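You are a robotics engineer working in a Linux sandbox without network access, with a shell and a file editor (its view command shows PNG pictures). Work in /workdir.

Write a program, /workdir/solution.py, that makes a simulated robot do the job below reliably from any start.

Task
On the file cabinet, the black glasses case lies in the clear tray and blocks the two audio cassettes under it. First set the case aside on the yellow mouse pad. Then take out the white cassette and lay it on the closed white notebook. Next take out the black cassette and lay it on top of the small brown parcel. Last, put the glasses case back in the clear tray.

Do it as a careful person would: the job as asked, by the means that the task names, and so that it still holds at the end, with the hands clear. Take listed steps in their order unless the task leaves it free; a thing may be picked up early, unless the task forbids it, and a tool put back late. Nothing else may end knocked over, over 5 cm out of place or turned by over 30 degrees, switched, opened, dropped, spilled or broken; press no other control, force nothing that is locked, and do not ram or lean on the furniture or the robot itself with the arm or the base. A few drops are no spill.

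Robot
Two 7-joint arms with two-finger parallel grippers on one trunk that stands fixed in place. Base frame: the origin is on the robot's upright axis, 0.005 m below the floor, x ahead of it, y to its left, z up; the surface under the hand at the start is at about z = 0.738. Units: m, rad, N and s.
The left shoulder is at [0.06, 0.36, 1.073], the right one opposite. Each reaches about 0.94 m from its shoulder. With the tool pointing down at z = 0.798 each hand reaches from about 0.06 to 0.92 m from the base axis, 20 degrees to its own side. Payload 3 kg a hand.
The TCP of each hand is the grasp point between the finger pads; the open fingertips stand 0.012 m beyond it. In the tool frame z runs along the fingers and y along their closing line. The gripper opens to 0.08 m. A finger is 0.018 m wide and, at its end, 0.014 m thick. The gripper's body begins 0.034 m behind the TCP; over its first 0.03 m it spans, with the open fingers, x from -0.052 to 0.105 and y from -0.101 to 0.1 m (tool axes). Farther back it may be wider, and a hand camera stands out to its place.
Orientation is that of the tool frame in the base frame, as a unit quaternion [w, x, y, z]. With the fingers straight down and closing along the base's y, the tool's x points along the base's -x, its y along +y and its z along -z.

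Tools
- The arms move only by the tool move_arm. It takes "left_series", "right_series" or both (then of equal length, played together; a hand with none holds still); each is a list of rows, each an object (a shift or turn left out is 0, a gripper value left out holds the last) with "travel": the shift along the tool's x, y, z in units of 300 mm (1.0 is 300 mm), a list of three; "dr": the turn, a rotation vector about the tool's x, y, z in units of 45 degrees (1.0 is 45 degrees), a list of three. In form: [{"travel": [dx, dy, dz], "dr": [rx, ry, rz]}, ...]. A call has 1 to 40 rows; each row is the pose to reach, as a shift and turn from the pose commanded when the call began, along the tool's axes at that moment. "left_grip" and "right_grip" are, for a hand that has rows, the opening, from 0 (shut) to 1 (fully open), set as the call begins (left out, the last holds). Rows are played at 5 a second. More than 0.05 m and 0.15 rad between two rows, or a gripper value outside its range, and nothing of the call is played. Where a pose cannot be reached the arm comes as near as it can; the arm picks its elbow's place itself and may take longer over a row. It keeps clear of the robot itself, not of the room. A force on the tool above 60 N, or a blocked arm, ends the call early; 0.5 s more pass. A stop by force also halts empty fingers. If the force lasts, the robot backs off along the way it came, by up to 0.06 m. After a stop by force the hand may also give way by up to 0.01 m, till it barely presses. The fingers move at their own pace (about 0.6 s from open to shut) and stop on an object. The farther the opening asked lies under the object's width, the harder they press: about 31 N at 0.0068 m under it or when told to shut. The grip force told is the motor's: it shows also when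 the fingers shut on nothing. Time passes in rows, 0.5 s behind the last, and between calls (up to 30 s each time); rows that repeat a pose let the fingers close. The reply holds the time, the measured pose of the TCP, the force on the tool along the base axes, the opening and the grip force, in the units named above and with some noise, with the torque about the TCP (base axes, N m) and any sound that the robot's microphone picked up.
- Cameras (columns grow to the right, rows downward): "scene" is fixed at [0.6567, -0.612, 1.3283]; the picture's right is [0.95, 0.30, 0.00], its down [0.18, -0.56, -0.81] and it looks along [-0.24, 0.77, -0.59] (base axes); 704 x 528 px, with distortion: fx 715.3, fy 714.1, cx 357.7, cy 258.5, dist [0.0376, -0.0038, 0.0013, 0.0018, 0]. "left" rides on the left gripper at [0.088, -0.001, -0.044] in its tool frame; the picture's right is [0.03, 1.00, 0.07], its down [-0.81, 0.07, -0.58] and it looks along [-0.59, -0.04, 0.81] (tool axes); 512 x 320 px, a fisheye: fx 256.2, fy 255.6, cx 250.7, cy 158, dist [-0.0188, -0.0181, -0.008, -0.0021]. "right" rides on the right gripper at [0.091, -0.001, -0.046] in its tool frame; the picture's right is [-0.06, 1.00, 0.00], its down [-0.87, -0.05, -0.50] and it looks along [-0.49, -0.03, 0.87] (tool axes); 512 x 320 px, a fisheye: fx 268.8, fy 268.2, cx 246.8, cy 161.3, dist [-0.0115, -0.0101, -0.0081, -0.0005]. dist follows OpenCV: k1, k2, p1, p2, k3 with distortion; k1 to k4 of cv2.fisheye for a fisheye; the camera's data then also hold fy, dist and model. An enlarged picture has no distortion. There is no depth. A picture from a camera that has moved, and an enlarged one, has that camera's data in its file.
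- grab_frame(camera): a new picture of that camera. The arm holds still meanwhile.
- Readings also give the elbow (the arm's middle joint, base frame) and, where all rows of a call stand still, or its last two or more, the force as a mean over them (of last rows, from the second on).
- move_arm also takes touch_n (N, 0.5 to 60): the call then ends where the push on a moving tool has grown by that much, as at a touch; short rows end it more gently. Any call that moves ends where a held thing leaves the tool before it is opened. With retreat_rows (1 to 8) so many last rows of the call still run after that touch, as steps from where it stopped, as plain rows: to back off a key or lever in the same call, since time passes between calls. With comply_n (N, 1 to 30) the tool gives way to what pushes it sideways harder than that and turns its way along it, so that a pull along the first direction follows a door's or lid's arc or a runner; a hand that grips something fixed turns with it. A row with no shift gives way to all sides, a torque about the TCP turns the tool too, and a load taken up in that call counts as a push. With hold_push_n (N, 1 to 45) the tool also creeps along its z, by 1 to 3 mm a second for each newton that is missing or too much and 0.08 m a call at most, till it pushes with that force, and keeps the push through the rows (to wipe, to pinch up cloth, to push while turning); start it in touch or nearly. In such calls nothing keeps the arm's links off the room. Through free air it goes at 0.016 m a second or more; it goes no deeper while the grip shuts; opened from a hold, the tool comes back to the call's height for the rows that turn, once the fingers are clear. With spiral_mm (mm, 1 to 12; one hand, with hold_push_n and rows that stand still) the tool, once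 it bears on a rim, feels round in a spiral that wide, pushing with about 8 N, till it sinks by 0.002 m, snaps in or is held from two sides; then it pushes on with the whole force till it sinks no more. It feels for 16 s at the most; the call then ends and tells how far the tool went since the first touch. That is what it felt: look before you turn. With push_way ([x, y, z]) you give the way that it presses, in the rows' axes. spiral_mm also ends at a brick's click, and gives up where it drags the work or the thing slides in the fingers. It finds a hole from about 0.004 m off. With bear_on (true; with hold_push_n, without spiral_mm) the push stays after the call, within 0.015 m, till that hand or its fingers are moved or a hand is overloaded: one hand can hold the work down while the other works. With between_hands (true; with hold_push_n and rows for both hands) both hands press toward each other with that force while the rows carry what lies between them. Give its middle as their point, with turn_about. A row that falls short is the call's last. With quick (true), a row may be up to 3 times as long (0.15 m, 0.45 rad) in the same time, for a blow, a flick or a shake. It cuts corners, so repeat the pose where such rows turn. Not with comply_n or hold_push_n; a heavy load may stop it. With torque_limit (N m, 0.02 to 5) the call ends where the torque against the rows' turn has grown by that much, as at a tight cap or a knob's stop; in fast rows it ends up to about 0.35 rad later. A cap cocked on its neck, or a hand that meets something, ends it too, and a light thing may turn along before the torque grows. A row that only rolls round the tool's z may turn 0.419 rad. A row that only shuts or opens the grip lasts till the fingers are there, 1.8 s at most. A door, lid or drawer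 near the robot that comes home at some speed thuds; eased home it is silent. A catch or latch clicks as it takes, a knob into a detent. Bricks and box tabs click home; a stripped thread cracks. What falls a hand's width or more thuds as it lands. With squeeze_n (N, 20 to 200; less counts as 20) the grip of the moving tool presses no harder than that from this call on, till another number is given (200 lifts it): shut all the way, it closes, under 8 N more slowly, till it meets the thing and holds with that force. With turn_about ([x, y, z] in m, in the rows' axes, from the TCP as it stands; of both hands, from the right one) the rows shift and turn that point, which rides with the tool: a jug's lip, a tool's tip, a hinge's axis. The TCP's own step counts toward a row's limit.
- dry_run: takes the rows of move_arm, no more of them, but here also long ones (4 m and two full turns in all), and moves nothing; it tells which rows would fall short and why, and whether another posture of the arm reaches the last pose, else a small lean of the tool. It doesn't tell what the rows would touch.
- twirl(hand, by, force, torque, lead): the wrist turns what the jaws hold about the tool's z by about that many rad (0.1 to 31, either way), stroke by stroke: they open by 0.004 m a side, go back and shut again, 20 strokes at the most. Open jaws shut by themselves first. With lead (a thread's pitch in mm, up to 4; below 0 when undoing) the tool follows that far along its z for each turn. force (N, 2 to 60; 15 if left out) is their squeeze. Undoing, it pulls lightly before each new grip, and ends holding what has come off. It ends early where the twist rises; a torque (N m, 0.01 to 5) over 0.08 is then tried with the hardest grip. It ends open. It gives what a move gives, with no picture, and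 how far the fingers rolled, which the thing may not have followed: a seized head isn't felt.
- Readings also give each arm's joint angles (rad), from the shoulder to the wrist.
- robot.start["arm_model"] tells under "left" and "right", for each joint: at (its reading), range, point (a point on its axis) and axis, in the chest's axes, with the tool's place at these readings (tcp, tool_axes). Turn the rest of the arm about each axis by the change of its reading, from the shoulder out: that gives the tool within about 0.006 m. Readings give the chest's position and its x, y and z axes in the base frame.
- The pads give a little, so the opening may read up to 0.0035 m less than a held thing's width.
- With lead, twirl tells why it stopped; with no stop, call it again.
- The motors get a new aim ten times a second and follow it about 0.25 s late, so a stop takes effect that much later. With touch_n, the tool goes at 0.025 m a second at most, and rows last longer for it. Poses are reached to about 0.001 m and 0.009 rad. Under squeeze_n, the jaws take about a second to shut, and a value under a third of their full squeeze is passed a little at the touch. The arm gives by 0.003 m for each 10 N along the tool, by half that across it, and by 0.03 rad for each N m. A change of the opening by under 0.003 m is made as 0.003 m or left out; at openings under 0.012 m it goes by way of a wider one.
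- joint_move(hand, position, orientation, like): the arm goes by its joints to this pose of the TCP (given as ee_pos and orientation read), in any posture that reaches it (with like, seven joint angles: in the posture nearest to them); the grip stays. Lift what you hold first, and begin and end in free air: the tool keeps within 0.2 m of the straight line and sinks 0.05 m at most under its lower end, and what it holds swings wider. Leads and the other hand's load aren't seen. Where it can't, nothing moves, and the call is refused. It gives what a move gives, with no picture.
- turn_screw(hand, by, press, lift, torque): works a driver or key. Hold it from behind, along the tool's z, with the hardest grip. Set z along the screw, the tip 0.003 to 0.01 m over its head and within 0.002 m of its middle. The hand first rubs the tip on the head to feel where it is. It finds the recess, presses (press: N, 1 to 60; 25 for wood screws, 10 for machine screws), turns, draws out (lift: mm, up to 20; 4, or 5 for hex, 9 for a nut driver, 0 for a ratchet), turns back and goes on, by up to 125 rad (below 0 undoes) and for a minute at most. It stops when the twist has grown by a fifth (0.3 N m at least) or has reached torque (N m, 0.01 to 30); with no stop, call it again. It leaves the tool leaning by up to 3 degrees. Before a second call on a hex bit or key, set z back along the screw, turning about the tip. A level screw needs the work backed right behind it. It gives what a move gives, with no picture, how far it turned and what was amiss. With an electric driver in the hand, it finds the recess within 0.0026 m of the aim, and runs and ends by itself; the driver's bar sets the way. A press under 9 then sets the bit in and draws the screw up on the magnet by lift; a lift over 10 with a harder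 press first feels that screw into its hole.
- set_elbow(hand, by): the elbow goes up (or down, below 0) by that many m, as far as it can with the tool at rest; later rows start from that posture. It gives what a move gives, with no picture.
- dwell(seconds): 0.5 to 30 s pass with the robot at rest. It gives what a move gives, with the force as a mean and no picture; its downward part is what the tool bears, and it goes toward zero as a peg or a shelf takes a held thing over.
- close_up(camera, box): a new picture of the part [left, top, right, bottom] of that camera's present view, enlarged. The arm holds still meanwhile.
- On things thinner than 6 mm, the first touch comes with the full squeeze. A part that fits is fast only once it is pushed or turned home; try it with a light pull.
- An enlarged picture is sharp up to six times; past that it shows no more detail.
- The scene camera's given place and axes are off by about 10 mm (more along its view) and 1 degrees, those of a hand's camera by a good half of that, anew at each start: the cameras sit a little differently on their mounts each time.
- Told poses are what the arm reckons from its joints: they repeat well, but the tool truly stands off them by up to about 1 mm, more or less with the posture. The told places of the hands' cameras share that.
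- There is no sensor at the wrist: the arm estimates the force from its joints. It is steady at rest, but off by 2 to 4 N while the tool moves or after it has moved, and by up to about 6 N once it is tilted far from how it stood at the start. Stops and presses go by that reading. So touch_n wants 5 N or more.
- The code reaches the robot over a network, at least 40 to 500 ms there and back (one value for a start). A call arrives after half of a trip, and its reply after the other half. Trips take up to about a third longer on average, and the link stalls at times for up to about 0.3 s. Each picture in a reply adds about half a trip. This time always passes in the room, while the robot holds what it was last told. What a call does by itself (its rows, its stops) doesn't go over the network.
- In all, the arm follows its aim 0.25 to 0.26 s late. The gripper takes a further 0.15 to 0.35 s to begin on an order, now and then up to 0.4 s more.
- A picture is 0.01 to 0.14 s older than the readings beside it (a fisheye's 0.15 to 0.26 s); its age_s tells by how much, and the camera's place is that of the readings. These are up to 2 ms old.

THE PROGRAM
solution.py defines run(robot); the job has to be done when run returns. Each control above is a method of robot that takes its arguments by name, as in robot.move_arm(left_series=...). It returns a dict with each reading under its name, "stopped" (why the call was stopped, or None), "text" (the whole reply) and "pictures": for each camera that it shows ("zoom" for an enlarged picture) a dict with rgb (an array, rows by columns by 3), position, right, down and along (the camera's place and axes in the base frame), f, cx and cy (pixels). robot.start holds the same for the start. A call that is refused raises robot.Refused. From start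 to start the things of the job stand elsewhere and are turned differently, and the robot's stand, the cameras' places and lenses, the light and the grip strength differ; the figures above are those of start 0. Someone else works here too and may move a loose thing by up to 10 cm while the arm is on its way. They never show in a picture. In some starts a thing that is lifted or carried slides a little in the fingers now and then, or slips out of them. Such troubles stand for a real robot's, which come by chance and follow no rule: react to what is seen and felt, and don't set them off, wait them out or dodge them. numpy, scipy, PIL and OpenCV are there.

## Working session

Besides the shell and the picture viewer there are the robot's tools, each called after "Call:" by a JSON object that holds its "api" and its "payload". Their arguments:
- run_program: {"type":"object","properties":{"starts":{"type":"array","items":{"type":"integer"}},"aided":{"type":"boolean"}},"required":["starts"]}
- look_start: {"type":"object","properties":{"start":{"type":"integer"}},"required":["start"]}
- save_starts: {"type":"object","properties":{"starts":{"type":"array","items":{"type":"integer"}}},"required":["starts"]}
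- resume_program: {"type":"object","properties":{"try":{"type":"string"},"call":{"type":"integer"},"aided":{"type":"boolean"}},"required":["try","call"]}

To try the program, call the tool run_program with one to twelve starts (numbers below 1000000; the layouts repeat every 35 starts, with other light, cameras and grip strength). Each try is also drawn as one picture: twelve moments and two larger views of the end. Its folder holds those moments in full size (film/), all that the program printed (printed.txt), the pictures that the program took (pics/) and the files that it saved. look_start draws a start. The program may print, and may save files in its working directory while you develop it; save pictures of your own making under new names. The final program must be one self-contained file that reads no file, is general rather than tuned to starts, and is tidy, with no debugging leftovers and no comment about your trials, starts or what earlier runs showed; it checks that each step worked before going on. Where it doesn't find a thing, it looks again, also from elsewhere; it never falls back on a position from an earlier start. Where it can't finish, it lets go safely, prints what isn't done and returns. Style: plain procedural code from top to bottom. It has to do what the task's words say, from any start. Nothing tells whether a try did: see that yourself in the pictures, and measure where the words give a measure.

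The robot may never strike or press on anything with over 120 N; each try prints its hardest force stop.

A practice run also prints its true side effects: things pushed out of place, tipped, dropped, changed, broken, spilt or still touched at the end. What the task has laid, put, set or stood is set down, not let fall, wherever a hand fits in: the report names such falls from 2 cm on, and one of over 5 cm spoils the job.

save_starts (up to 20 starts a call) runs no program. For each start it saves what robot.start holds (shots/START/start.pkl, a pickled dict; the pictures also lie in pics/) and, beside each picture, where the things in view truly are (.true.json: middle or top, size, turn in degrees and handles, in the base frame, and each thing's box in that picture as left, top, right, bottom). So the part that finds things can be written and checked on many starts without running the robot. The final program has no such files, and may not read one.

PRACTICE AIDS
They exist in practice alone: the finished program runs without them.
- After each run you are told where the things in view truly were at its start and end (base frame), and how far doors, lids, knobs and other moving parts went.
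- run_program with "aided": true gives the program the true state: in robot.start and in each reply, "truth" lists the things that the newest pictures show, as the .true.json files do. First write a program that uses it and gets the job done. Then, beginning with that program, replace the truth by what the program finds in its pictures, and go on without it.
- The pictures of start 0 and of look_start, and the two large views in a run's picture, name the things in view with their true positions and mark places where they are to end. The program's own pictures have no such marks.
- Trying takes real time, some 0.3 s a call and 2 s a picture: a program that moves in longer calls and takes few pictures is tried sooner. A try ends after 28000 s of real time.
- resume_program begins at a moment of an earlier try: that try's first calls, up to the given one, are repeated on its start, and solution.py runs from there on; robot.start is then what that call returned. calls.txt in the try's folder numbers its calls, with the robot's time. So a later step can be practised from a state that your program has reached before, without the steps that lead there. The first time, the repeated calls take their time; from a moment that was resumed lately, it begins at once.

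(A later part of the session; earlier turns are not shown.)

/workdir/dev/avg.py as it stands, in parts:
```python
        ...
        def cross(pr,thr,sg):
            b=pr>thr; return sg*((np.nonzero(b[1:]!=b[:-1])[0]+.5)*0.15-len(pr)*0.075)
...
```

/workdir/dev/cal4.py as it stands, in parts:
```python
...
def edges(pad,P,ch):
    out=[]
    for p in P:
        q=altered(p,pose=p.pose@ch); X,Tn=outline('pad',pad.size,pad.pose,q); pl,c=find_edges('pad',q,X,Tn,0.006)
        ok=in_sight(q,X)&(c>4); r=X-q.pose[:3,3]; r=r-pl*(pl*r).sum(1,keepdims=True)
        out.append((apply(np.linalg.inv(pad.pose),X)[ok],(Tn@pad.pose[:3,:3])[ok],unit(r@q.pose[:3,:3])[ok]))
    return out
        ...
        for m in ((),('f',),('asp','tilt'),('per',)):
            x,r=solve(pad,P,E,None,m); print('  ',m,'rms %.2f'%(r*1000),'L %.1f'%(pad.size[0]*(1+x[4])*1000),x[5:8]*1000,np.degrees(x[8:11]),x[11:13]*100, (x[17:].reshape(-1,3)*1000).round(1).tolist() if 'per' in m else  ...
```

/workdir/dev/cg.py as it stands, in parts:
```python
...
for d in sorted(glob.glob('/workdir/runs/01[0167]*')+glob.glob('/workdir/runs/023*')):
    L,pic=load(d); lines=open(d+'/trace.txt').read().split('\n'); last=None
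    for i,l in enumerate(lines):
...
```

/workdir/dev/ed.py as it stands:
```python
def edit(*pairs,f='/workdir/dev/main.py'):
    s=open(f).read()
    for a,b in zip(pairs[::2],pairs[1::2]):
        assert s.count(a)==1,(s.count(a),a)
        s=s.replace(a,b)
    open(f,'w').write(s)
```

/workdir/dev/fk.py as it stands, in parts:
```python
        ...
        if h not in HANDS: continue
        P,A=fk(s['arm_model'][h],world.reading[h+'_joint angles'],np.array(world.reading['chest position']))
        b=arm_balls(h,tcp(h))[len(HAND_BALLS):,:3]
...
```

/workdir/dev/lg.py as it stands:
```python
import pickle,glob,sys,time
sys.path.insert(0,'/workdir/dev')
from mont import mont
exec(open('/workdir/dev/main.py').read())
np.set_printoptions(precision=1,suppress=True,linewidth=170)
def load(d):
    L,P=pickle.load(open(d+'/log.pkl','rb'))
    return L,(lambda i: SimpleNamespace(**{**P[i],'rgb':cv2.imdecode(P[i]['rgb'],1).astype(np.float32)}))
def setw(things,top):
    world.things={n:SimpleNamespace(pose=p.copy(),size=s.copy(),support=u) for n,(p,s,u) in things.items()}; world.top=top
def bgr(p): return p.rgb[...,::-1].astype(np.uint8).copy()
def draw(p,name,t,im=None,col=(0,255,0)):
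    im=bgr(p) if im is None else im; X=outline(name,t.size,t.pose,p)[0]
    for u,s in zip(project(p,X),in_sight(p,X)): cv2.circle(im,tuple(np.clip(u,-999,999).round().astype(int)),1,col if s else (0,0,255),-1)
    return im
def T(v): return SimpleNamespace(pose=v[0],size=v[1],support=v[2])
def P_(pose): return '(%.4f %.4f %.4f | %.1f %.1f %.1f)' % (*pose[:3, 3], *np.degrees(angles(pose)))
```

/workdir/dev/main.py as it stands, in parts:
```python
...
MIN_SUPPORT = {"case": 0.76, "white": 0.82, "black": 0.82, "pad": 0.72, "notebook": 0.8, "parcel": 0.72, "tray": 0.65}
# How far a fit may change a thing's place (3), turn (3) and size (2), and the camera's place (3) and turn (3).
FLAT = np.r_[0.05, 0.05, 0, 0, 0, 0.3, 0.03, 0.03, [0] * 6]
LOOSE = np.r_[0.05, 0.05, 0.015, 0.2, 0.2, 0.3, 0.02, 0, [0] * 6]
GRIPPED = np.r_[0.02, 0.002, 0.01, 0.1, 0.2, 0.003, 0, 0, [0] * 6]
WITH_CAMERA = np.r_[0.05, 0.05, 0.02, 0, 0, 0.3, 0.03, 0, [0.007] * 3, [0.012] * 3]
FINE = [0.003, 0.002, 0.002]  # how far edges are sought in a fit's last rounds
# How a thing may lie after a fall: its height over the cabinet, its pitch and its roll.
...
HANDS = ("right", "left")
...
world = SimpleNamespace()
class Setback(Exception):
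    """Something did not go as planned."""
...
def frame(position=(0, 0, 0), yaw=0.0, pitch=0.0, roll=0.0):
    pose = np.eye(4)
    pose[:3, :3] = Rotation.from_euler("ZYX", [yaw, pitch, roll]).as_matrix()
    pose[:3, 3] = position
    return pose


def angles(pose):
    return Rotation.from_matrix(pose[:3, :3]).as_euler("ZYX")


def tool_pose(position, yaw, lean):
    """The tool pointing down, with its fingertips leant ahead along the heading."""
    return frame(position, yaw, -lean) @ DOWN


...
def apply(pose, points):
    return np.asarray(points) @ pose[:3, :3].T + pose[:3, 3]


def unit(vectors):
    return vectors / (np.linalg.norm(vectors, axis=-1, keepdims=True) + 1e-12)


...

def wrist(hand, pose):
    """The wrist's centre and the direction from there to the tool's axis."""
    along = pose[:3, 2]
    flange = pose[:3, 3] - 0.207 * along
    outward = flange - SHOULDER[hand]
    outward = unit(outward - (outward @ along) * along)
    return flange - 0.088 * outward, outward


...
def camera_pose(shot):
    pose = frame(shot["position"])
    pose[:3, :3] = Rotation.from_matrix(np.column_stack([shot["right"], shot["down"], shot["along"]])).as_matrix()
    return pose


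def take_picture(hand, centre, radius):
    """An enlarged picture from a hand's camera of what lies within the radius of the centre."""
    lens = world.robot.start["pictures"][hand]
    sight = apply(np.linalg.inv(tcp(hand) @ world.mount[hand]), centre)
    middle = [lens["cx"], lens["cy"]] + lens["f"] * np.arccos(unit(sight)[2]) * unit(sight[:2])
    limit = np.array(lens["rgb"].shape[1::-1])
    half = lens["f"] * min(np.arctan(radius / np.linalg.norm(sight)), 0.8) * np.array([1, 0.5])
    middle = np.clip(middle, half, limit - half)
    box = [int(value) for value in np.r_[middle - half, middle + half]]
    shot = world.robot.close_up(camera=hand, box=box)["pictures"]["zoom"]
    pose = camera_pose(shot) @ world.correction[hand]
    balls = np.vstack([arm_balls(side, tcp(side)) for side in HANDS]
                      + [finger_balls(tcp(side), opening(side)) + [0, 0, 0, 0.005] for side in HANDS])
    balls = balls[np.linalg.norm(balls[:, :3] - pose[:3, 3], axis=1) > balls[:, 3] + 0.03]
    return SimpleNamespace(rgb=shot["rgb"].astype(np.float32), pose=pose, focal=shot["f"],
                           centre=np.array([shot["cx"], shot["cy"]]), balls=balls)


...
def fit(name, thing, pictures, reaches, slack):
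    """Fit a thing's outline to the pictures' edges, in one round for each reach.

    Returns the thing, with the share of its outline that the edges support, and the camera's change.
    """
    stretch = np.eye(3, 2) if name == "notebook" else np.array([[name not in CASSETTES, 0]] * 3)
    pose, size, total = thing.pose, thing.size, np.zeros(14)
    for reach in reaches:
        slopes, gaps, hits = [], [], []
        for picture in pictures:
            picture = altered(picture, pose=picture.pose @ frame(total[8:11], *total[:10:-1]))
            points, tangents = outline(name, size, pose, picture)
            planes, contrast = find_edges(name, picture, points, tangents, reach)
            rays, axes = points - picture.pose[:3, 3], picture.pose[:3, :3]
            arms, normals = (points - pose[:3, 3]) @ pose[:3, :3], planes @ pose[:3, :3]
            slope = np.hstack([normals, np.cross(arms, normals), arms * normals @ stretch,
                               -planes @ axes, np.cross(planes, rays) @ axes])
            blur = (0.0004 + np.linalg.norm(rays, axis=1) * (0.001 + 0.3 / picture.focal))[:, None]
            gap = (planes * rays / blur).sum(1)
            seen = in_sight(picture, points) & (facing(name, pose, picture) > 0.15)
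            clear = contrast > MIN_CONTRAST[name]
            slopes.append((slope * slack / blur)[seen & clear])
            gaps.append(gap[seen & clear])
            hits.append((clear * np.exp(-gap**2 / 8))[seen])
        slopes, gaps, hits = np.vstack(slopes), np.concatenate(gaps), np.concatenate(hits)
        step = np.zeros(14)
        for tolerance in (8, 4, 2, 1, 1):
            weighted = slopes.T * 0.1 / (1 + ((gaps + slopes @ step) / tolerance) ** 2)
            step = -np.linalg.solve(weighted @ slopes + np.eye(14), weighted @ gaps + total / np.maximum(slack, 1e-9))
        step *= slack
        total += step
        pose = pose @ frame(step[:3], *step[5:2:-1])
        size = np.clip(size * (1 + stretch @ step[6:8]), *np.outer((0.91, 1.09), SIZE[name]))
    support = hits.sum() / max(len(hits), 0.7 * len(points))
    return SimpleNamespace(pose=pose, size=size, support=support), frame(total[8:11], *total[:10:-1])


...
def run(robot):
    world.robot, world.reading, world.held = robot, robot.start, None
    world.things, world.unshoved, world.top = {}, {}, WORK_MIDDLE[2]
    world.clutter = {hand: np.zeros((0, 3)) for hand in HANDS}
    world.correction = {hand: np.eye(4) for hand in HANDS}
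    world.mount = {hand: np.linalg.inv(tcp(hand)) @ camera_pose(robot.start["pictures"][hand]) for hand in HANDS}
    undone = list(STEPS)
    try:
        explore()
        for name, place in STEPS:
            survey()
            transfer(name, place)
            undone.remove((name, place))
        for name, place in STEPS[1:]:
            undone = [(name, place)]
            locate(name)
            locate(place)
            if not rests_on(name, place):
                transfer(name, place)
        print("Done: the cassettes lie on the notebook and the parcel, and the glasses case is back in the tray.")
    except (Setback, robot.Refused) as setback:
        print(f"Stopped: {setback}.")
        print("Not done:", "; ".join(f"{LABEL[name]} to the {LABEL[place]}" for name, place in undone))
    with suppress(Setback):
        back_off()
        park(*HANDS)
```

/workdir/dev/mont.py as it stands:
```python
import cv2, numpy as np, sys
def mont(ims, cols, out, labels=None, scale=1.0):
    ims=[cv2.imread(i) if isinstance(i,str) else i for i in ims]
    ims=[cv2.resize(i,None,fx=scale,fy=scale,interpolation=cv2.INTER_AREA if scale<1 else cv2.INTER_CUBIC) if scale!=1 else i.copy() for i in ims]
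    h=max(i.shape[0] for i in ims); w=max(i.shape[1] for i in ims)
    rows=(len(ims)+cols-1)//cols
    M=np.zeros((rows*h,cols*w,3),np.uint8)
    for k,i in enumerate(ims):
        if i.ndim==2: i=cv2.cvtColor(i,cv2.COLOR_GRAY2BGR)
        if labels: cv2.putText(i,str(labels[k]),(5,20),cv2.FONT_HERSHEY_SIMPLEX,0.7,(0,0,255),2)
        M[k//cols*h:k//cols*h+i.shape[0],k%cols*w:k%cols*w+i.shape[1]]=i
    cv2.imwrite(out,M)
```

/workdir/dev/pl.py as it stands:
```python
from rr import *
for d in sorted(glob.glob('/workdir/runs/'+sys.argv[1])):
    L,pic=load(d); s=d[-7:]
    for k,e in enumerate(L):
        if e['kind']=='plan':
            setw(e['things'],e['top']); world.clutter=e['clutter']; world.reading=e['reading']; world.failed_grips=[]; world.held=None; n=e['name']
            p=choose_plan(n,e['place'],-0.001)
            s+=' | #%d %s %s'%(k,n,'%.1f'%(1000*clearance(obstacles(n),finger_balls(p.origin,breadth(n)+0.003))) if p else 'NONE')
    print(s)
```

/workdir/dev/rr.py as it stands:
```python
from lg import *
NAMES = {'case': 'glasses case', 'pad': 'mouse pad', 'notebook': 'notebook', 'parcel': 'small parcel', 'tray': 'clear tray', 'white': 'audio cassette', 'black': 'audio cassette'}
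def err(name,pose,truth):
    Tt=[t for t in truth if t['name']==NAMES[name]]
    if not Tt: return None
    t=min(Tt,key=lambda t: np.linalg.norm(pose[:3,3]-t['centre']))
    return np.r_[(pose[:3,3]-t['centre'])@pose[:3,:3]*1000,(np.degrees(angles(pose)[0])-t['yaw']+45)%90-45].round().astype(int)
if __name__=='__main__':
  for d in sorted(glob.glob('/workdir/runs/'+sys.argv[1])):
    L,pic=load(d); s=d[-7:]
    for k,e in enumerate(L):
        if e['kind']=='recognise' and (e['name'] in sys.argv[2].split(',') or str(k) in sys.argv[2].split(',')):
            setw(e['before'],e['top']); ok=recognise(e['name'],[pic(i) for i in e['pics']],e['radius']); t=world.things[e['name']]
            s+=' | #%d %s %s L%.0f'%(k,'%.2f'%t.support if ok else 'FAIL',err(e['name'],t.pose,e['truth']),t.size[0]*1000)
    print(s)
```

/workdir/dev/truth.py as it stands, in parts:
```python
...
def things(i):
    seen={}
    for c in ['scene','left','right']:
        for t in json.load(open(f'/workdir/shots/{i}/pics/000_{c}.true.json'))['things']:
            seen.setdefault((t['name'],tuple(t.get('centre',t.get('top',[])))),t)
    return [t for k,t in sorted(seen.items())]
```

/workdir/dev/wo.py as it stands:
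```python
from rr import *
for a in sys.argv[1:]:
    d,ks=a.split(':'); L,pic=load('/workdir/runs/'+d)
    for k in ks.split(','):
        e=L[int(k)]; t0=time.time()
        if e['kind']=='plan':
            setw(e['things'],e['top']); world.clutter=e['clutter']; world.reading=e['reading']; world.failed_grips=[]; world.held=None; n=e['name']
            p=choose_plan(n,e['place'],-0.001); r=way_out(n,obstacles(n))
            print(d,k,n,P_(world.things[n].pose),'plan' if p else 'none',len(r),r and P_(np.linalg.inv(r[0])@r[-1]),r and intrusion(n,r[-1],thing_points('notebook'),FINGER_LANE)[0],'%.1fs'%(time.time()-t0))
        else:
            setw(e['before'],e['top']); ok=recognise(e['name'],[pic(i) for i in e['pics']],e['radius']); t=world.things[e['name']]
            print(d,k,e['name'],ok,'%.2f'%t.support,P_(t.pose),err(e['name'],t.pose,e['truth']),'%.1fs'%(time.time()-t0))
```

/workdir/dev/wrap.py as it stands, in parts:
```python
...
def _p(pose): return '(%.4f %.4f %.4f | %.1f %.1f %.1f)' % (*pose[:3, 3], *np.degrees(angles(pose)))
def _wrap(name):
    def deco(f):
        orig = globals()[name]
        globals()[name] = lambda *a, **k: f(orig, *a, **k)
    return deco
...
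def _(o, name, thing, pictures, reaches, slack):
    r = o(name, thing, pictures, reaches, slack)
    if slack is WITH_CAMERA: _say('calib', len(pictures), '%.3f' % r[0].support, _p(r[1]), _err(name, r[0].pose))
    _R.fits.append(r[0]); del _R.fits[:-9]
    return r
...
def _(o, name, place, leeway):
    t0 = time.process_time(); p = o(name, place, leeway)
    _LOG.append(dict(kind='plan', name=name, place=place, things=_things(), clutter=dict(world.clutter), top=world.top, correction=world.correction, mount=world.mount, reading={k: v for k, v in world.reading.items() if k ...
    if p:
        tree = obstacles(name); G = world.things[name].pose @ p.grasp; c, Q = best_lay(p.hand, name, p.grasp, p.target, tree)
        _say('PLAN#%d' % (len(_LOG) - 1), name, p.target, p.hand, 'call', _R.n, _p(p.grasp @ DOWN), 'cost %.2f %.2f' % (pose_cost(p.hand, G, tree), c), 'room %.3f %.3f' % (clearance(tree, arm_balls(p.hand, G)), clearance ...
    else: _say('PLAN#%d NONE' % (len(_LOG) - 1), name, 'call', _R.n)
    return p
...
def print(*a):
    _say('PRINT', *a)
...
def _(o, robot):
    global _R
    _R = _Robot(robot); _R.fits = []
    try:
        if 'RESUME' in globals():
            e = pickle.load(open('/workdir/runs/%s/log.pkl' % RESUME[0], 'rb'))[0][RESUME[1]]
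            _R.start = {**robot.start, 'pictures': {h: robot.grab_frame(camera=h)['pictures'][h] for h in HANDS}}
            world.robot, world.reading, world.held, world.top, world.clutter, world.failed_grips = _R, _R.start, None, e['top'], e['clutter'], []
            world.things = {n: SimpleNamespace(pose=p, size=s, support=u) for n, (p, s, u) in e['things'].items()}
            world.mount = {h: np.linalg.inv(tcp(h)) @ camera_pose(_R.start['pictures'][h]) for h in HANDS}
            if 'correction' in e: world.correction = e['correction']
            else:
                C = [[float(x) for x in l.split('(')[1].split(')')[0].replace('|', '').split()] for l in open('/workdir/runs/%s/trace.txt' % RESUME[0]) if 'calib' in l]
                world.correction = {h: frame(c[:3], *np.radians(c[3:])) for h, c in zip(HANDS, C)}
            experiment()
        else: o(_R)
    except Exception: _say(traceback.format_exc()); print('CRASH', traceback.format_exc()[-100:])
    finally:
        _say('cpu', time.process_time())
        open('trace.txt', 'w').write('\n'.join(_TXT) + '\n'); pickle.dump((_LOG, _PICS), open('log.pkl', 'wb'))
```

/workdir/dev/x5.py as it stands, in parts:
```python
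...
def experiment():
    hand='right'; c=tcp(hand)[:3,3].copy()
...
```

```bash
cd /workdir/dev && cat > cal6.py <<'E'
from cal4 import *
import re
np.set_printoptions(precision=2)
d='/workdir/runs/031_start74'; L,pic=load(d)
Q=[eval(re.search(r'(\[[^\[]*\])$',l.strip()).group(1)) for l in open(d+'/trace.txt') if ' pic ' in l][8:]
P=[pic(i) for i in range(16,32,2)]; setw(L[2]['after'],L[2]['top'])
m=pickle.load(open('/workdir/shots/0/start.pkl','rb'))['arm_model']['right']
def fk(q):
    Pt=np.array(m['point']);A=np.array(m['axis'])
    for j in range(7):
        R=Rotation.from_rotvec(A[j]*(q[j]-m['at'][j])).as_matrix()
        Pt[j+1:]=Pt[j]+(Pt[j+1:]-Pt[j])@R.T;A[j+1:]=A[j+1:]@R.T
    return Pt+[0,0,1.073],A
J=[fk(q) for q in Q]
pad,ch=fit('pad',world.things['pad'],P,[0.03, 0.03, 0.015, 0.008]+FINE,WITH_CAMERA); E=edges(pad,P,ch)
def run(mask):
    def res(x,per=False):
        pose=pad.pose@frame(x[:3],x[3]); R=[]; y=x[11:]*mask
        for k,(p,(X,Tn,ray)) in enumerate(zip(P,E)):
            c=p.pose@frame(x[5:8],*x[8:11]); Pt,A=J[k]
            w=y[:7]@A+y[7:10]; eye=c[:3,3]+y[:7]@np.cross(A,c[:3,3]-Pt); r=(ray*[1+y[10],1+y[11],1]+ray[:,[1,0,2]]*[y[12],y[12],0])@c[:3,:3].T; r=r+np.cross(w,r)
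            R.append((unit(np.cross(r,Tn@pose[:3,:3].T))*(apply(pose,X*[1+x[4],1+x[4],1])-eye)).sum(1))
        if per: return np.concatenate(R)
        return np.r_[np.concatenate(R)/0.001,x[5:8]/0.007,x[8:11]/0.012,x[11:]/0.01]
    x=least_squares(res,np.zeros(24),x_scale=0.001).x
    print(np.nonzero(mask)[0],'rms %.2f'%(1000*np.sqrt(np.mean(res(x,True)**2))),P_(pad.pose@frame(x[:3],x[3])),'L %.1f'%(pad.size[0]*(1+x[4])*1000),x[5:8]*1000,np.degrees(x[8:11]),(x[11:]*1000)[mask>0])
for j in range(13): run(np.eye(13)[j])
run(np.r_[np.ones(7),np.zeros(6)]); run(np.r_[np.zeros(7),np.ones(3),0,0,0]); run(np.r_[np.zeros(10),1,1,1])
E
python3 cal6.py
```

```text
[0] rms 0.76 (0.4979 -0.1615 0.7239 | -48.4 0.0 0.0) L 200.9 [4.01 1.09 2.38] [-0.05  0.54 -0.16] [0.]
[1] rms 0.72 (0.5004 -0.1615 0.7263 | -48.5 0.0 0.0) L 201.5 [4.4  1.34 1.99] [ 0.06  0.42 -0.13] [-5.98]
[2] rms 0.59 (0.4996 -0.1650 0.7250 | -48.0 0.0 0.0) L 202.2 [ 5.69  3.07 -0.83] [-0.99  0.31  0.08] [-8.5]
[3] rms 0.75 (0.4985 -0.1613 0.7241 | -48.4 0.0 0.0) L 201.1 [4.02 1.12 2.23] [-0.    0.54 -0.16] [-0.77]
[4] rms 0.26 (0.4974 -0.1596 0.7248 | -48.7 0.0 0.0) L 202.2 [ 6.11  2.29 -0.14] [-0.1   0.23  0.  ] [6.7]
[5] rms 0.75 (0.4978 -0.1615 0.7239 | -48.4 0.0 0.0) L 200.9 [4.05 1.06 2.43] [-0.08  0.54 -0.16] [0.39]
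[6] rms 0.76 (0.4979 -0.1615 0.7239 | -48.4 0.0 0.0) L 200.9 [4.03 1.09 2.38] [-0.04  0.54 -0.16] [-0.2]
[7] rms 0.55 (0.4978 -0.1586 0.7244 | -48.7 0.0 0.0) L 201.9 [5.65 2.38 0.99] [0.07 0.28 0.07] [8.6]
[8] rms 0.73 (0.4969 -0.1614 0.7239 | -48.3 0.0 0.0) L 200.8 [4.32 0.58 2.47] [-0.17  0.5  -0.26] [3.36]
[9] rms 0.70 (0.4980 -0.1614 0.7237 | -49.2 0.0 0.0) L 200.9 [4.01 0.83 2.77] [ 0.25  0.75 -0.17] [-9.33]
[10] rms 0.75 (0.4979 -0.1615 0.7238 | -48.4 0.0 0.0) L 200.6 [4.04 1.16 2.54] [-0.07  0.54 -0.14] [-1.97]
[11] rms 0.75 (0.4980 -0.1615 0.7241 | -48.4 0.0 0.0) L 201.0 [4.01 1.26 1.77] [-0.03  0.54 -0.15] [-2.61]
[12] rms 0.75 (0.4979 -0.1615 0.7240 | -48.4 0.0 0.0) L 201.0 [4.06 1.1  2.27] [-0.09  0.54 -0.16] [-1.64]
[0 1 2 3 4 5 6] rms 0.21 (0.4989 -0.1608 0.7253 | -48.8 0.0 0.0) L 202.7 [ 6.52  2.83 -1.05] [-0.15  0.13  0.06] [-0.85 -0.04 -2.28 -0.72  6.22 -0.73 -1.96]
[7 8 9] rms 0.48 (0.4981 -0.1585 0.7242 | -49.4 0.0 0.0) L 201.9 [5.57 2.27 1.3 ] [0.37 0.48 0.08] [ 8.61 -0.88 -8.62]
[10 11 12] rms 0.70 (0.4980 -0.1614 0.7246 | -48.3 0.0 0.0) L 199.1 [4.25 2.3  0.69] [-0.13  0.51 -0.  ] [-13.9  -11.62  -1.23]
```

```bash
cd /workdir/dev && python3 - <<'E'
from ed import edit
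edit('''# How far a fit may change a thing's place (3), turn (3) and size (2), and the camera's place (3) and turn (3).
FLAT = np.r_[0.05, 0.05, 0, 0, 0, 0.3, 0.03, 0.03, [0] * 6]
LOOSE = np.r_[0.05, 0.05, 0.015, 0.2, 0.2, 0.3, 0.02, 0, [0] * 6]
GRIPPED = np.r_[0.02, 0.002, 0.01, 0.1, 0.2, 0.003, 0, 0, [0] * 6]
WITH_CAMERA = np.r_[0.05, 0.05, 0.02, 0, 0, 0.3, 0.03, 0, [0.007] * 3, [0.012] * 3]
''','''# How far a fit may change a thing's place (3), turn (3) and size (2), and the correction of a hand's camera:
# its place (3) and turn (3) on the mount, and the offsets of the arm's joints (7).
FLAT = np.r_[0.05, 0.05, 0, 0, 0, 0.3, 0.03, 0.03, [0] * 13]
LOOSE = np.r_[0.05, 0.05, 0.015, 0.2, 0.2, 0.3, 0.02, 0, [0] * 13]
GRIPPED = np.r_[0.02, 0.002, 0.01, 0.1, 0.2, 0.003, 0, 0, [0] * 13]
WITH_CAMERA = np.r_[0.05, 0.05, 0.02, 0, 0, 0.3, 0.03, 0, [0.007] * 3, [0.012] * 3, [0.0005] * 4, 0.005, 0.001, 0]
''',
'''def tool_pose(''','''def small_move(change):
    """The pose for a shift (3) and a small turn (3)."""
    return frame(change[:3], *change[:2:-1])


def tool_pose(''',
'''def wrist(hand, pose):''','''def joint_motions(hand, pose):
    """How each joint of an arm, as it stands, shifts and turns a frame that rides on its hand."""
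    model = world.robot.start["arm_model"][hand]
    points, axes = np.array(model["point"]), np.array(model["axis"])
    for joint, angle in enumerate(np.subtract(world.reading[hand + "_joint angles"], model["at"])):
        turn = Rotation.from_rotvec(angle * axes[joint])
        points[joint:] = points[joint] + turn.apply(points[joint:] - points[joint])
        axes[joint:] = turn.apply(axes[joint:])
    levers = pose[:3, 3] - world.reading["chest position"] - points
    return np.hstack([np.cross(axes, levers) @ pose[:3, :3], axes @ pose[:3, :3]])


def wrist(hand, pose):''',
'''    pose = camera_pose(shot) @ world.correction[hand]
''','''    motions = np.vstack([np.eye(6), joint_motions(hand, camera_pose(shot))])
    pose = camera_pose(shot) @ small_move(world.correction[hand] @ motions)
''',
'''shot["cy"]]), balls=balls)''','''shot["cy"]]), balls=balls, motions=motions)''',
'''and the camera's change.''','''and the camera's correction.''',
'''thing.size, np.zeros(14)''','''thing.size, np.zeros_like(slack)''',
'''pose=picture.pose @ frame(total[8:11], *total[:10:-1]))''','''pose=picture.pose @ small_move(total[8:] @ picture.motions))''',
'''                               -planes @ axes, np.cross(planes, rays) @ axes])''','''                               np.hstack([-planes @ axes, np.cross(planes, rays) @ axes]) @ picture.motions.T])''',
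'''        step = np.zeros(14)
''','''        step, used = np.zeros_like(slack), total / np.maximum(slack, 1e-9)
''',
'''np.eye(14), weighted @ gaps + total / np.maximum(slack, 1e-9))''','''np.eye(len(slack)), weighted @ gaps + used)''',
'''pose @ frame(step[:3], *step[5:2:-1])''','''pose @ small_move(step[:6])''',
'''support=support), frame(total[8:11], *total[:10:-1])''','''support=support), total[8:]''',
'''{hand: np.eye(4) for hand in HANDS}''','''{hand: np.zeros(13) for hand in HANDS}''')
edit("_p(r[1]), _err","_p(small_move(r[1][:6])), (r[1][6:] * 1000).round(1), _err",
"correction=world.correction, mount","correction=world.correction, arm_model=world.robot.start['arm_model'], mount",
"_R.start = {**robot.start, ","_R.start = {'arm_model': e.get('arm_model') or pickle.load(open('/workdir/shots/0/start.pkl', 'rb'))['arm_model'], **robot.start, ",
"            experiment()\n","            world.correction = {h: np.r_[c[:3, 3], angles(c)[::-1], [0] * 7] if c.ndim == 2 else c for h, c in world.correction.items()}; world.unshoved = {}\n            experiment()\n",
f='/workdir/dev/wrap.py')
edit("SimpleNamespace(**{**P[i],","SimpleNamespace(**{'motions':np.eye(13,6),**P[i],",f='/workdir/dev/lg.py')
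E
(cat main.py wrap.py; cat <<'E'
def transfer(*a): raise Setback('enough')
@_wrap('explore')
def _(o):
    o(); raise Setback('enough')
E
) > ../solution.py
```

```text
(no output)
```

Call:
{"api": "run_program", "payload": {"starts": [73,74,79,80,81,82,83,84], "aided": true}}

```text
start 73: the program ran to its end; ended at 107 s after 67 calls; force stops 0; side effects: none; picture: runs/032_start73/film.png
truly, at the start (base frame, m): glasses case middle [0.826, -0.072, 0.782], turned -137.0 degrees; mouse pad middle [0.479, -0.029, 0.733], turned -88.0 degrees; audio cassette middle [0.826, -0.071, 0.756], turned -137.0 degrees; notebook middle [0.668, 0.078, 0.737], turned -145.0 degrees; audio cassette middle [0.826, -0.071, 0.745], turned -137.0 degrees; small parcel middle [0.812, 0.17, 0.761], turned -166.0 degrees; clear tray middle [0.827, -0.07, 0.756], turned -47.0 degrees; succulent middle [0.61, -0.257, 0.784], turned -167.0 degrees; writing pad middle [0.799, -0.115, 0.733], turned -47.0 degrees; supplement bottle middle [0.764, 0.304, 0.778], turned -63.0 degrees
truly, at the end (base frame, m): glasses case middle [0.826, -0.072, 0.782], turned -137.0 degrees; mouse pad middle [0.479, -0.029, 0.733], turned -88.0 degrees; audio cassette middle [0.826, -0.071, 0.756], turned -137.0 degrees; notebook middle [0.668, 0.078, 0.737], turned -145.0 degrees; audio cassette middle [0.826, -0.071, 0.745], turned -137.0 degrees; small parcel middle [0.812, 0.17, 0.761], turned -166.0 degrees; clear tray middle [0.827, -0.07, 0.756], turned -47.0 degrees; fabric bundle middle [0.356, 0.693, 1.154], turned -49.0 degrees; fabric bundle middle [0.355, 0.695, 1.134], turned -45.0 degrees; fabric bundle middle [0.355, 0.695, 1.114], turned -47.0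 degrees
Stopped: enough.
Not done: glasses case to the mouse pad; white cassette to the notebook; black cassette to the parcel; glasses case to the tray

start 74: the program ran to its end; ended at 122 s after 63 calls; force stops 0; side effects: none; picture: runs/032_start74/film.png
truly, at the start (base frame, m): glasses case middle [0.745, -0.167, 0.774], turned -138.0 degrees; mouse pad middle [0.498, -0.159, 0.725], turned -48.0 degrees; audio cassette middle [0.745, -0.167, 0.748], turned -138.0 degrees; notebook middle [0.572, -0.005, 0.729], turned -150.0 degrees; audio cassette middle [0.745, -0.167, 0.737], turned -138.0 degrees; small parcel middle [0.7, 0.118, 0.753], turned -59.0 degrees; clear tray middle [0.746, -0.166, 0.748], turned -48.0 degrees; writing pad middle [0.717, -0.21, 0.725], turned -48.0 degrees
truly, at the end (base frame, m): glasses case middle [0.745, -0.167, 0.774], turned -138.0 degrees; mouse pad middle [0.498, -0.159, 0.725], turned -48.0 degrees; audio cassette middle [0.745, -0.167, 0.748], turned -138.0 degrees; notebook middle [0.572, -0.005, 0.729], turned -150.0 degrees; audio cassette middle [0.745, -0.167, 0.737], turned -138.0 degrees; small parcel middle [0.7, 0.118, 0.753], turned -59.0 degrees; clear tray middle [0.746, -0.166, 0.748], turned -48.0 degrees; fabric bundle middle [0.369, 0.675, 1.146], turned -50.0 degrees; fabric bundle middle [0.369, 0.677, 1.126], turned -47.0 degrees; fabric bundle middle [0.369, 0.677, 1.106], turned -49.0 degrees
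Stopped: enough.
Not done: glasses case to the mouse pad; white cassette to the notebook; black cassette to the parcel; glasses case to the tray

start 79: the program ran to its end; ended at 106 s after 65 calls; force stops 0; side effects: none; picture: runs/032_start79/film.png
truly, at the start (base frame, m): glasses case middle [0.755, -0.026, 0.778], turned -137.0 degrees; mouse pad middle [0.507, -0.024, 0.729], turned -47.0 degrees; audio cassette middle [0.755, -0.026, 0.753], turned -137.0 degrees; notebook middle [0.576, 0.127, 0.734], turned -125.0 degrees; audio cassette middle [0.755, -0.026, 0.742], turned -137.0 degrees; small parcel middle [0.799, 0.196, 0.758], turned 0.0 degrees; clear tray middle [0.756, -0.025, 0.752], turned -47.0 degrees; writing pad middle [0.727, -0.07, 0.73], turned -47.0 degrees; supplement bottle middle [0.633, 0.305, 0.781], turned 92.0 degrees; supplement bottle middle [0.713, 0.373, 0.775], turned 110.0 degrees
truly, at the end (base frame, m): glasses case middle [0.755, -0.026, 0.778], turned -137.0 degrees; mouse pad middle [0.507, -0.024, 0.729], turned -47.0 degrees; audio cassette middle [0.755, -0.026, 0.753], turned -137.0 degrees; notebook middle [0.576, 0.127, 0.734], turned -125.0 degrees; audio cassette middle [0.755, -0.026, 0.742], turned -137.0 degrees; small parcel middle [0.799, 0.196, 0.758], turned 0.0 degrees; clear tray middle [0.756, -0.025, 0.752], turned -47.0 degrees; fabric bundle middle [0.313, 0.763, 1.151], turned -49.0 degrees; fabric bundle middle [0.313, 0.765, 1.131], turned -46.0 degrees; fabric bundle middle [0.312, 0.765, 1.111], turned -47.0 degrees
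Stopped: enough.
Not done: glasses case to the mouse pad; white cassette to the notebook; black cassette to the parcel; glasses case to the tray

start 80: the program ran to its end; ended at 106 s after 61 calls; force stops 0; side effects: none; picture: runs/032_start80/film.png
truly, at the start (base frame, m): glasses case middle [0.816, -0.184, 0.781], turned -140.0 degrees; mouse pad middle [0.569, -0.167, 0.733], turned -50.0 degrees; audio cassette middle [0.816, -0.184, 0.756], turned -140.0 degrees; notebook middle [0.65, -0.028, 0.738], turned -143.0 degrees; audio cassette middle [0.816, -0.184, 0.745], turned -140.0 degrees; small parcel middle [0.788, 0.101, 0.762], turned -60.0 degrees; clear tray middle [0.815, -0.184, 0.756], turned -50.0 degrees; supplement bottle middle [0.94, 0.16, 0.779], turned 106.0 degrees
truly, at the end (base frame, m): glasses case middle [0.816, -0.184, 0.781], turned -140.0 degrees; mouse pad middle [0.569, -0.167, 0.733], turned -50.0 degrees; audio cassette middle [0.816, -0.184, 0.756], turned -140.0 degrees; notebook middle [0.65, -0.028, 0.738], turned -143.0 degrees; audio cassette middle [0.816, -0.184, 0.745], turned -140.0 degrees; small parcel middle [0.788, 0.101, 0.762], turned -60.0 degrees; clear tray middle [0.815, -0.184, 0.756], turned -50.0 degrees
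Stopped: enough.
Not done: glasses case to the mouse pad; white cassette to the notebook; black cassette to the parcel; glasses case to the tray

start 81: the program ran to its end; ended at 108 s after 64 calls; force stops 0; side effects: none; picture: runs/032_start81/film.png
truly, at the start (base frame, m): glasses case middle [0.762, -0.078, 0.786], turned -129.0 degrees; mouse pad middle [0.516, -0.112, 0.739], turned -39.0 degrees; audio cassette middle [0.762, -0.078, 0.761], turned -129.0 degrees; notebook middle [0.623, 0.012, 0.743], turned 148.0 degrees; audio cassette middle [0.762, -0.078, 0.75], turned -129.0 degrees; small parcel middle [0.63, 0.252, 0.767], turned 44.0 degrees; clear tray middle [0.761, -0.08, 0.761], turned -39.0 degrees; supplement bottle middle [0.768, 0.183, 0.784], turned 98.0 degrees; supplement bottle middle [0.847, 0.303, 0.79], turned -84.0 degrees; writing pad middle [0.741, -0.126, 0.739], turned -39.0 degrees
truly, at the end (base frame, m): glasses case middle [0.762, -0.078, 0.786], turned -129.0 degrees; mouse pad middle [0.516, -0.112, 0.739], turned -39.0 degrees; audio cassette middle [0.762, -0.078, 0.761], turned -129.0 degrees; notebook middle [0.623, 0.012, 0.743], turned 148.0 degrees; audio cassette middle [0.762, -0.078, 0.75], turned -129.0 degrees; small parcel middle [0.63, 0.252, 0.767], turned 44.0 degrees; clear tray middle [0.761, -0.08, 0.761], turned -39.0 degrees; fabric bundle middle [0.268, 0.711, 1.16], turned -41.0 degrees; fabric bundle middle [0.267, 0.713, 1.14], turned -37.0 degrees; fabric bundle middle [0.267, 0.713, 1.12], turned -39.0 degrees
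Stopped: enough.
Not done: glasses case to the mouse pad; white cassette to the notebook; black cassette to the parcel; glasses case to the tray

start 82: the program ran to its end; ended at 95 s after 59 calls; force stops 0; side effects: none; picture: runs/032_start82/film.png
truly, at the start (base frame, m): glasses case middle [0.788, -0.056, 0.783], turned -130.0 degrees; mouse pad middle [0.542, -0.086, 0.737], turned -40.0 degrees; audio cassette middle [0.788, -0.056, 0.759], turned -130.0 degrees; notebook middle [0.604, 0.083, 0.742], turned -121.0 degrees; audio cassette middle [0.788, -0.056, 0.748], turned -130.0 degrees; small parcel middle [0.702, 0.216, 0.765], turned -41.0 degrees; clear tray middle [0.786, -0.059, 0.758], turned -40.0 degrees; writing pad middle [0.766, -0.103, 0.737], turned -40.0 degrees
truly, at the end (base frame, m): glasses case middle [0.788, -0.056, 0.783], turned -130.0 degrees; mouse pad middle [0.542, -0.086, 0.737], turned -40.0 degrees; audio cassette middle [0.788, -0.056, 0.759], turned -130.0 degrees; notebook middle [0.604, 0.083, 0.742], turned -121.0 degrees; audio cassette middle [0.788, -0.056, 0.748], turned -130.0 degrees; small parcel middle [0.702, 0.216, 0.765], turned -41.0 degrees; clear tray middle [0.786, -0.059, 0.758], turned -40.0 degrees; fabric bundle middle [0.287, 0.718, 1.158], turned -41.0 degrees; fabric bundle middle [0.287, 0.72, 1.138], turned -38.0 degrees; fabric bundle middle [0.286, 0.72, 1.118], turned -40.0 degrees
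Stopped: enough.
Not done: glasses case to the mouse pad; white cassette to the notebook; black cassette to the parcel; glasses case to the tray

start 83: the program ran to its end; ended at 121 s after 60 calls; force stops 0; side effects: none; picture: runs/032_start83/film.png
truly, at the start (base frame, m): glasses case middle [0.795, -0.114, 0.785], turned -137.0 degrees; mouse pad middle [0.547, -0.113, 0.737], turned -47.0 degrees; audio cassette middle [0.795, -0.114, 0.76], turned -137.0 degrees; notebook middle [0.633, 0.041, 0.742], turned -150.0 degrees; audio cassette middle [0.795, -0.114, 0.749], turned -137.0 degrees; small parcel middle [0.742, 0.177, 0.766], turned -47.0 degrees; clear tray middle [0.795, -0.114, 0.759], turned -47.0 degrees; writing pad middle [0.767, -0.158, 0.738], turned -47.0 degrees
truly, at the end (base frame, m): glasses case middle [0.795, -0.114, 0.785], turned -137.0 degrees; mouse pad middle [0.547, -0.113, 0.737], turned -47.0 degrees; audio cassette middle [0.795, -0.114, 0.76], turned -137.0 degrees; notebook middle [0.633, 0.041, 0.742], turned -150.0 degrees; audio cassette middle [0.795, -0.114, 0.749], turned -137.0 degrees; small parcel middle [0.742, 0.177, 0.766], turned -47.0 degrees; clear tray middle [0.795, -0.114, 0.759], turned -47.0 degrees; fabric bundle middle [0.397, 0.718, 1.159], turned -49.0 degrees; fabric bundle middle [0.397, 0.72, 1.139], turned -45.0 degrees; fabric bundle middle [0.397, 0.72, 1.119], turned -47.0 degrees
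Stopped: enough.
Not done: glasses case to the mouse pad; white cassette to the notebook; black cassette to the parcel; glasses case to the tray

start 84: the program ran to its end; ended at 106 s after 65 calls; force stops 0; side effects: none; picture: runs/032_start84/film.png
truly, at the start (base frame, m): glasses case middle [0.763, 0.015, 0.773], turned -129.0 degrees; mouse pad middle [0.518, -0.018, 0.726], turned -39.0 degrees; audio cassette middle [0.763, 0.015, 0.749], turned -129.0 degrees; notebook middle [0.562, 0.143, 0.731], turned -123.0 degrees; audio cassette middle [0.763, 0.015, 0.738], turned -129.0 degrees; small parcel middle [0.678, 0.274, 0.755], turned -55.0 degrees; clear tray middle [0.762, 0.013, 0.748], turned -39.0 degrees; writing pad middle [0.742, -0.032, 0.727], turned -39.0 degrees
truly, at the end (base frame, m): glasses case middle [0.763, 0.015, 0.773], turned -129.0 degrees; mouse pad middle [0.518, -0.018, 0.726], turned -39.0 degrees; audio cassette middle [0.763, 0.015, 0.749], turned -129.0 degrees; notebook middle [0.562, 0.143, 0.731], turned -123.0 degrees; audio cassette middle [0.763, 0.015, 0.738], turned -129.0 degrees; small parcel middle [0.678, 0.274, 0.755], turned -55.0 degrees; clear tray middle [0.762, 0.013, 0.748], turned -39.0 degrees
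Stopped: enough.
Not done: glasses case to the mouse pad; white cassette to the notebook; black cassette to the parcel; glasses case to the tray
```

```bash
cd /workdir/dev && for d in ../runs/032*; do echo "${d##*t} $(grep -E 'see#([4-9])' $d/trace.txt | awk '{printf "%s %s ",$3,$4}') | $(grep calib $d/trace.txt | sed -E 's/.*calib . (\S+) \(.*\) \[([^]]*)\].*/\1 \2/' | awk '{printf "%s j5=%s ",$1,$6}')"; done
cat > cal7.py <<'E'
from rr import *
tot={}
V={'none':[0]*7,'j5':[0,0,0,0,.005,0,0],'j5b':[0,0,0,0,.01,0,0],'cur':[.0005]*4+[.005,.001,0],'wide':[.001]*4+[.01,.002,0]}
for d in sorted(sum((glob.glob('/workdir/runs/'+a) for a in sys.argv[1:]),[])):
    L,pic=load(d)
    for k in (2,3):
        P=[pic(i) for i in range(L[k]['pics'][0],L[k+1]['pics'][0])]; setw(L[k]['after'],L[k]['top'])
        C={t:fit('pad',world.things['pad'],P,[0.03, 0.03, 0.015, 0.008]+FINE,np.r_[WITH_CAMERA[:14],v])[1] for t,v in V.items()}
        for tag,c in C.items():
            e=[e for e in L[4:] if e['kind']=='recognise' and e['name']=='parcel' and e['ok']][0]; n='parcel'
            p=[pic(i) for i in L[4]['pics'] if pic(i).hand==P[0].hand][0]; p.pose=p.pose@np.linalg.inv(small_move(C['cur']@p.motions))@small_move(c@p.motions)
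            t=T(e['after'][n]); tr=[u for u in e['truth'] if u['name']==NAMES[n]][0]; t.pose=t.pose.copy(); t.pose[:3,3]=tr['centre']
            f=fit(n,t,[p],[0.008]+FINE,FLAT)[0]; tot.setdefault(tag,[]).append(np.linalg.norm((f.pose-t.pose)[:3,3]*1000))
for k,v in tot.items(): print(k,np.array(v),np.sqrt(np.mean(np.square(v))).round(2))
E
python3 cal7.py '032*'
```

```text
73 case 0.93 tray 0.85 notebook 0.98 parcel 0.96  | 0.992 j5=-5.1 0.992 j5=0.2 
74 case 0.89 tray 0.84 notebook 0.85 parcel 0.93  | 0.993 j5=5.8 0.991 j5=-0.3 
79 case 0.93 tray 0.84 notebook 0.95 parcel 0.97  | 0.987 j5=-0.5 0.989 j5=-1. 
80 case 0.89 tray 0.89 notebook 0.96 parcel 0.96  | 0.992 j5=-0. 0.989 j5=-1. 
81 case 0.94 tray 0.82 notebook 0.99 parcel 0.92  | 0.989 j5=0.6 0.987 j5=-0.1 
82 case 0.97 tray 0.88 notebook 0.95 parcel 0.98  | 0.989 j5=0.4 0.993 j5=-0.1 
83 case 0.93 tray 0.89 notebook 0.97 parcel 0.98  | 0.994 j5=-1.3 0.992 j5=-0.9 
84 case 0.97 tray 0.86 notebook 0.95 parcel 0.98  | 0.993 j5=0.1 0.992 j5=-0.8 
none [11.8  1.1  7.9  0.2  3.2  0.9  0.8  1.2  1.1  1.9  2.8  3.3  1.9  1.2  1.1  0.9] 3.93
j5 [5.1 1.2 3.  0.3 2.8 0.3 0.8 1.6 1.6 1.8 3.2 3.3 0.3 0.5 1.  0.7] 2.18
j5b [4.9 1.2 2.8 0.3 2.8 0.3 0.8 1.6 1.6 1.8 3.2 3.3 0.3 0.5 1.  0.7] 2.13
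cur [4.9 1.7 2.8 0.1 2.3 0.6 0.8 1.4 1.7 1.8 3.3 3.3 0.7 0.6 1.  0.9] 2.15
wide [4.6 2.4 2.4 0.1 1.9 1.  0.9 1.1 1.7 1.9 3.4 3.4 1.2 0.7 1.3 1.1] 2.15
```

```bash
cd /workdir/dev && sed -i 's/world.failed_grips=\[\];/world.failed_grips=[]; world.unshoved={};/' tv.py wo.py pl.py && python3 tv.py 026_start79:75,81,94
```

```text
026_start79 75 black (0.7497 0.0927 0.7375 | -153.5 -0.8 4.3) top 0.7278 none 2 (0.0000 -0.0200 0.0000 | -0.0 0.0 0.0) 2.3s
026_start79 81 black (0.7440 0.1019 0.7363 | -161.6 -0.2 3.5) top 0.7278 none 2 (-0.0000 -0.0200 0.0000 | 0.0 0.0 0.0) 2.3s
026_start79 94 black (0.8004 0.1068 0.7380 | -173.0 -1.4 4.2) top 0.7278 none 8 (-0.0365 0.0365 0.0000 | 28.6 0.0 0.0) 3.2s
```

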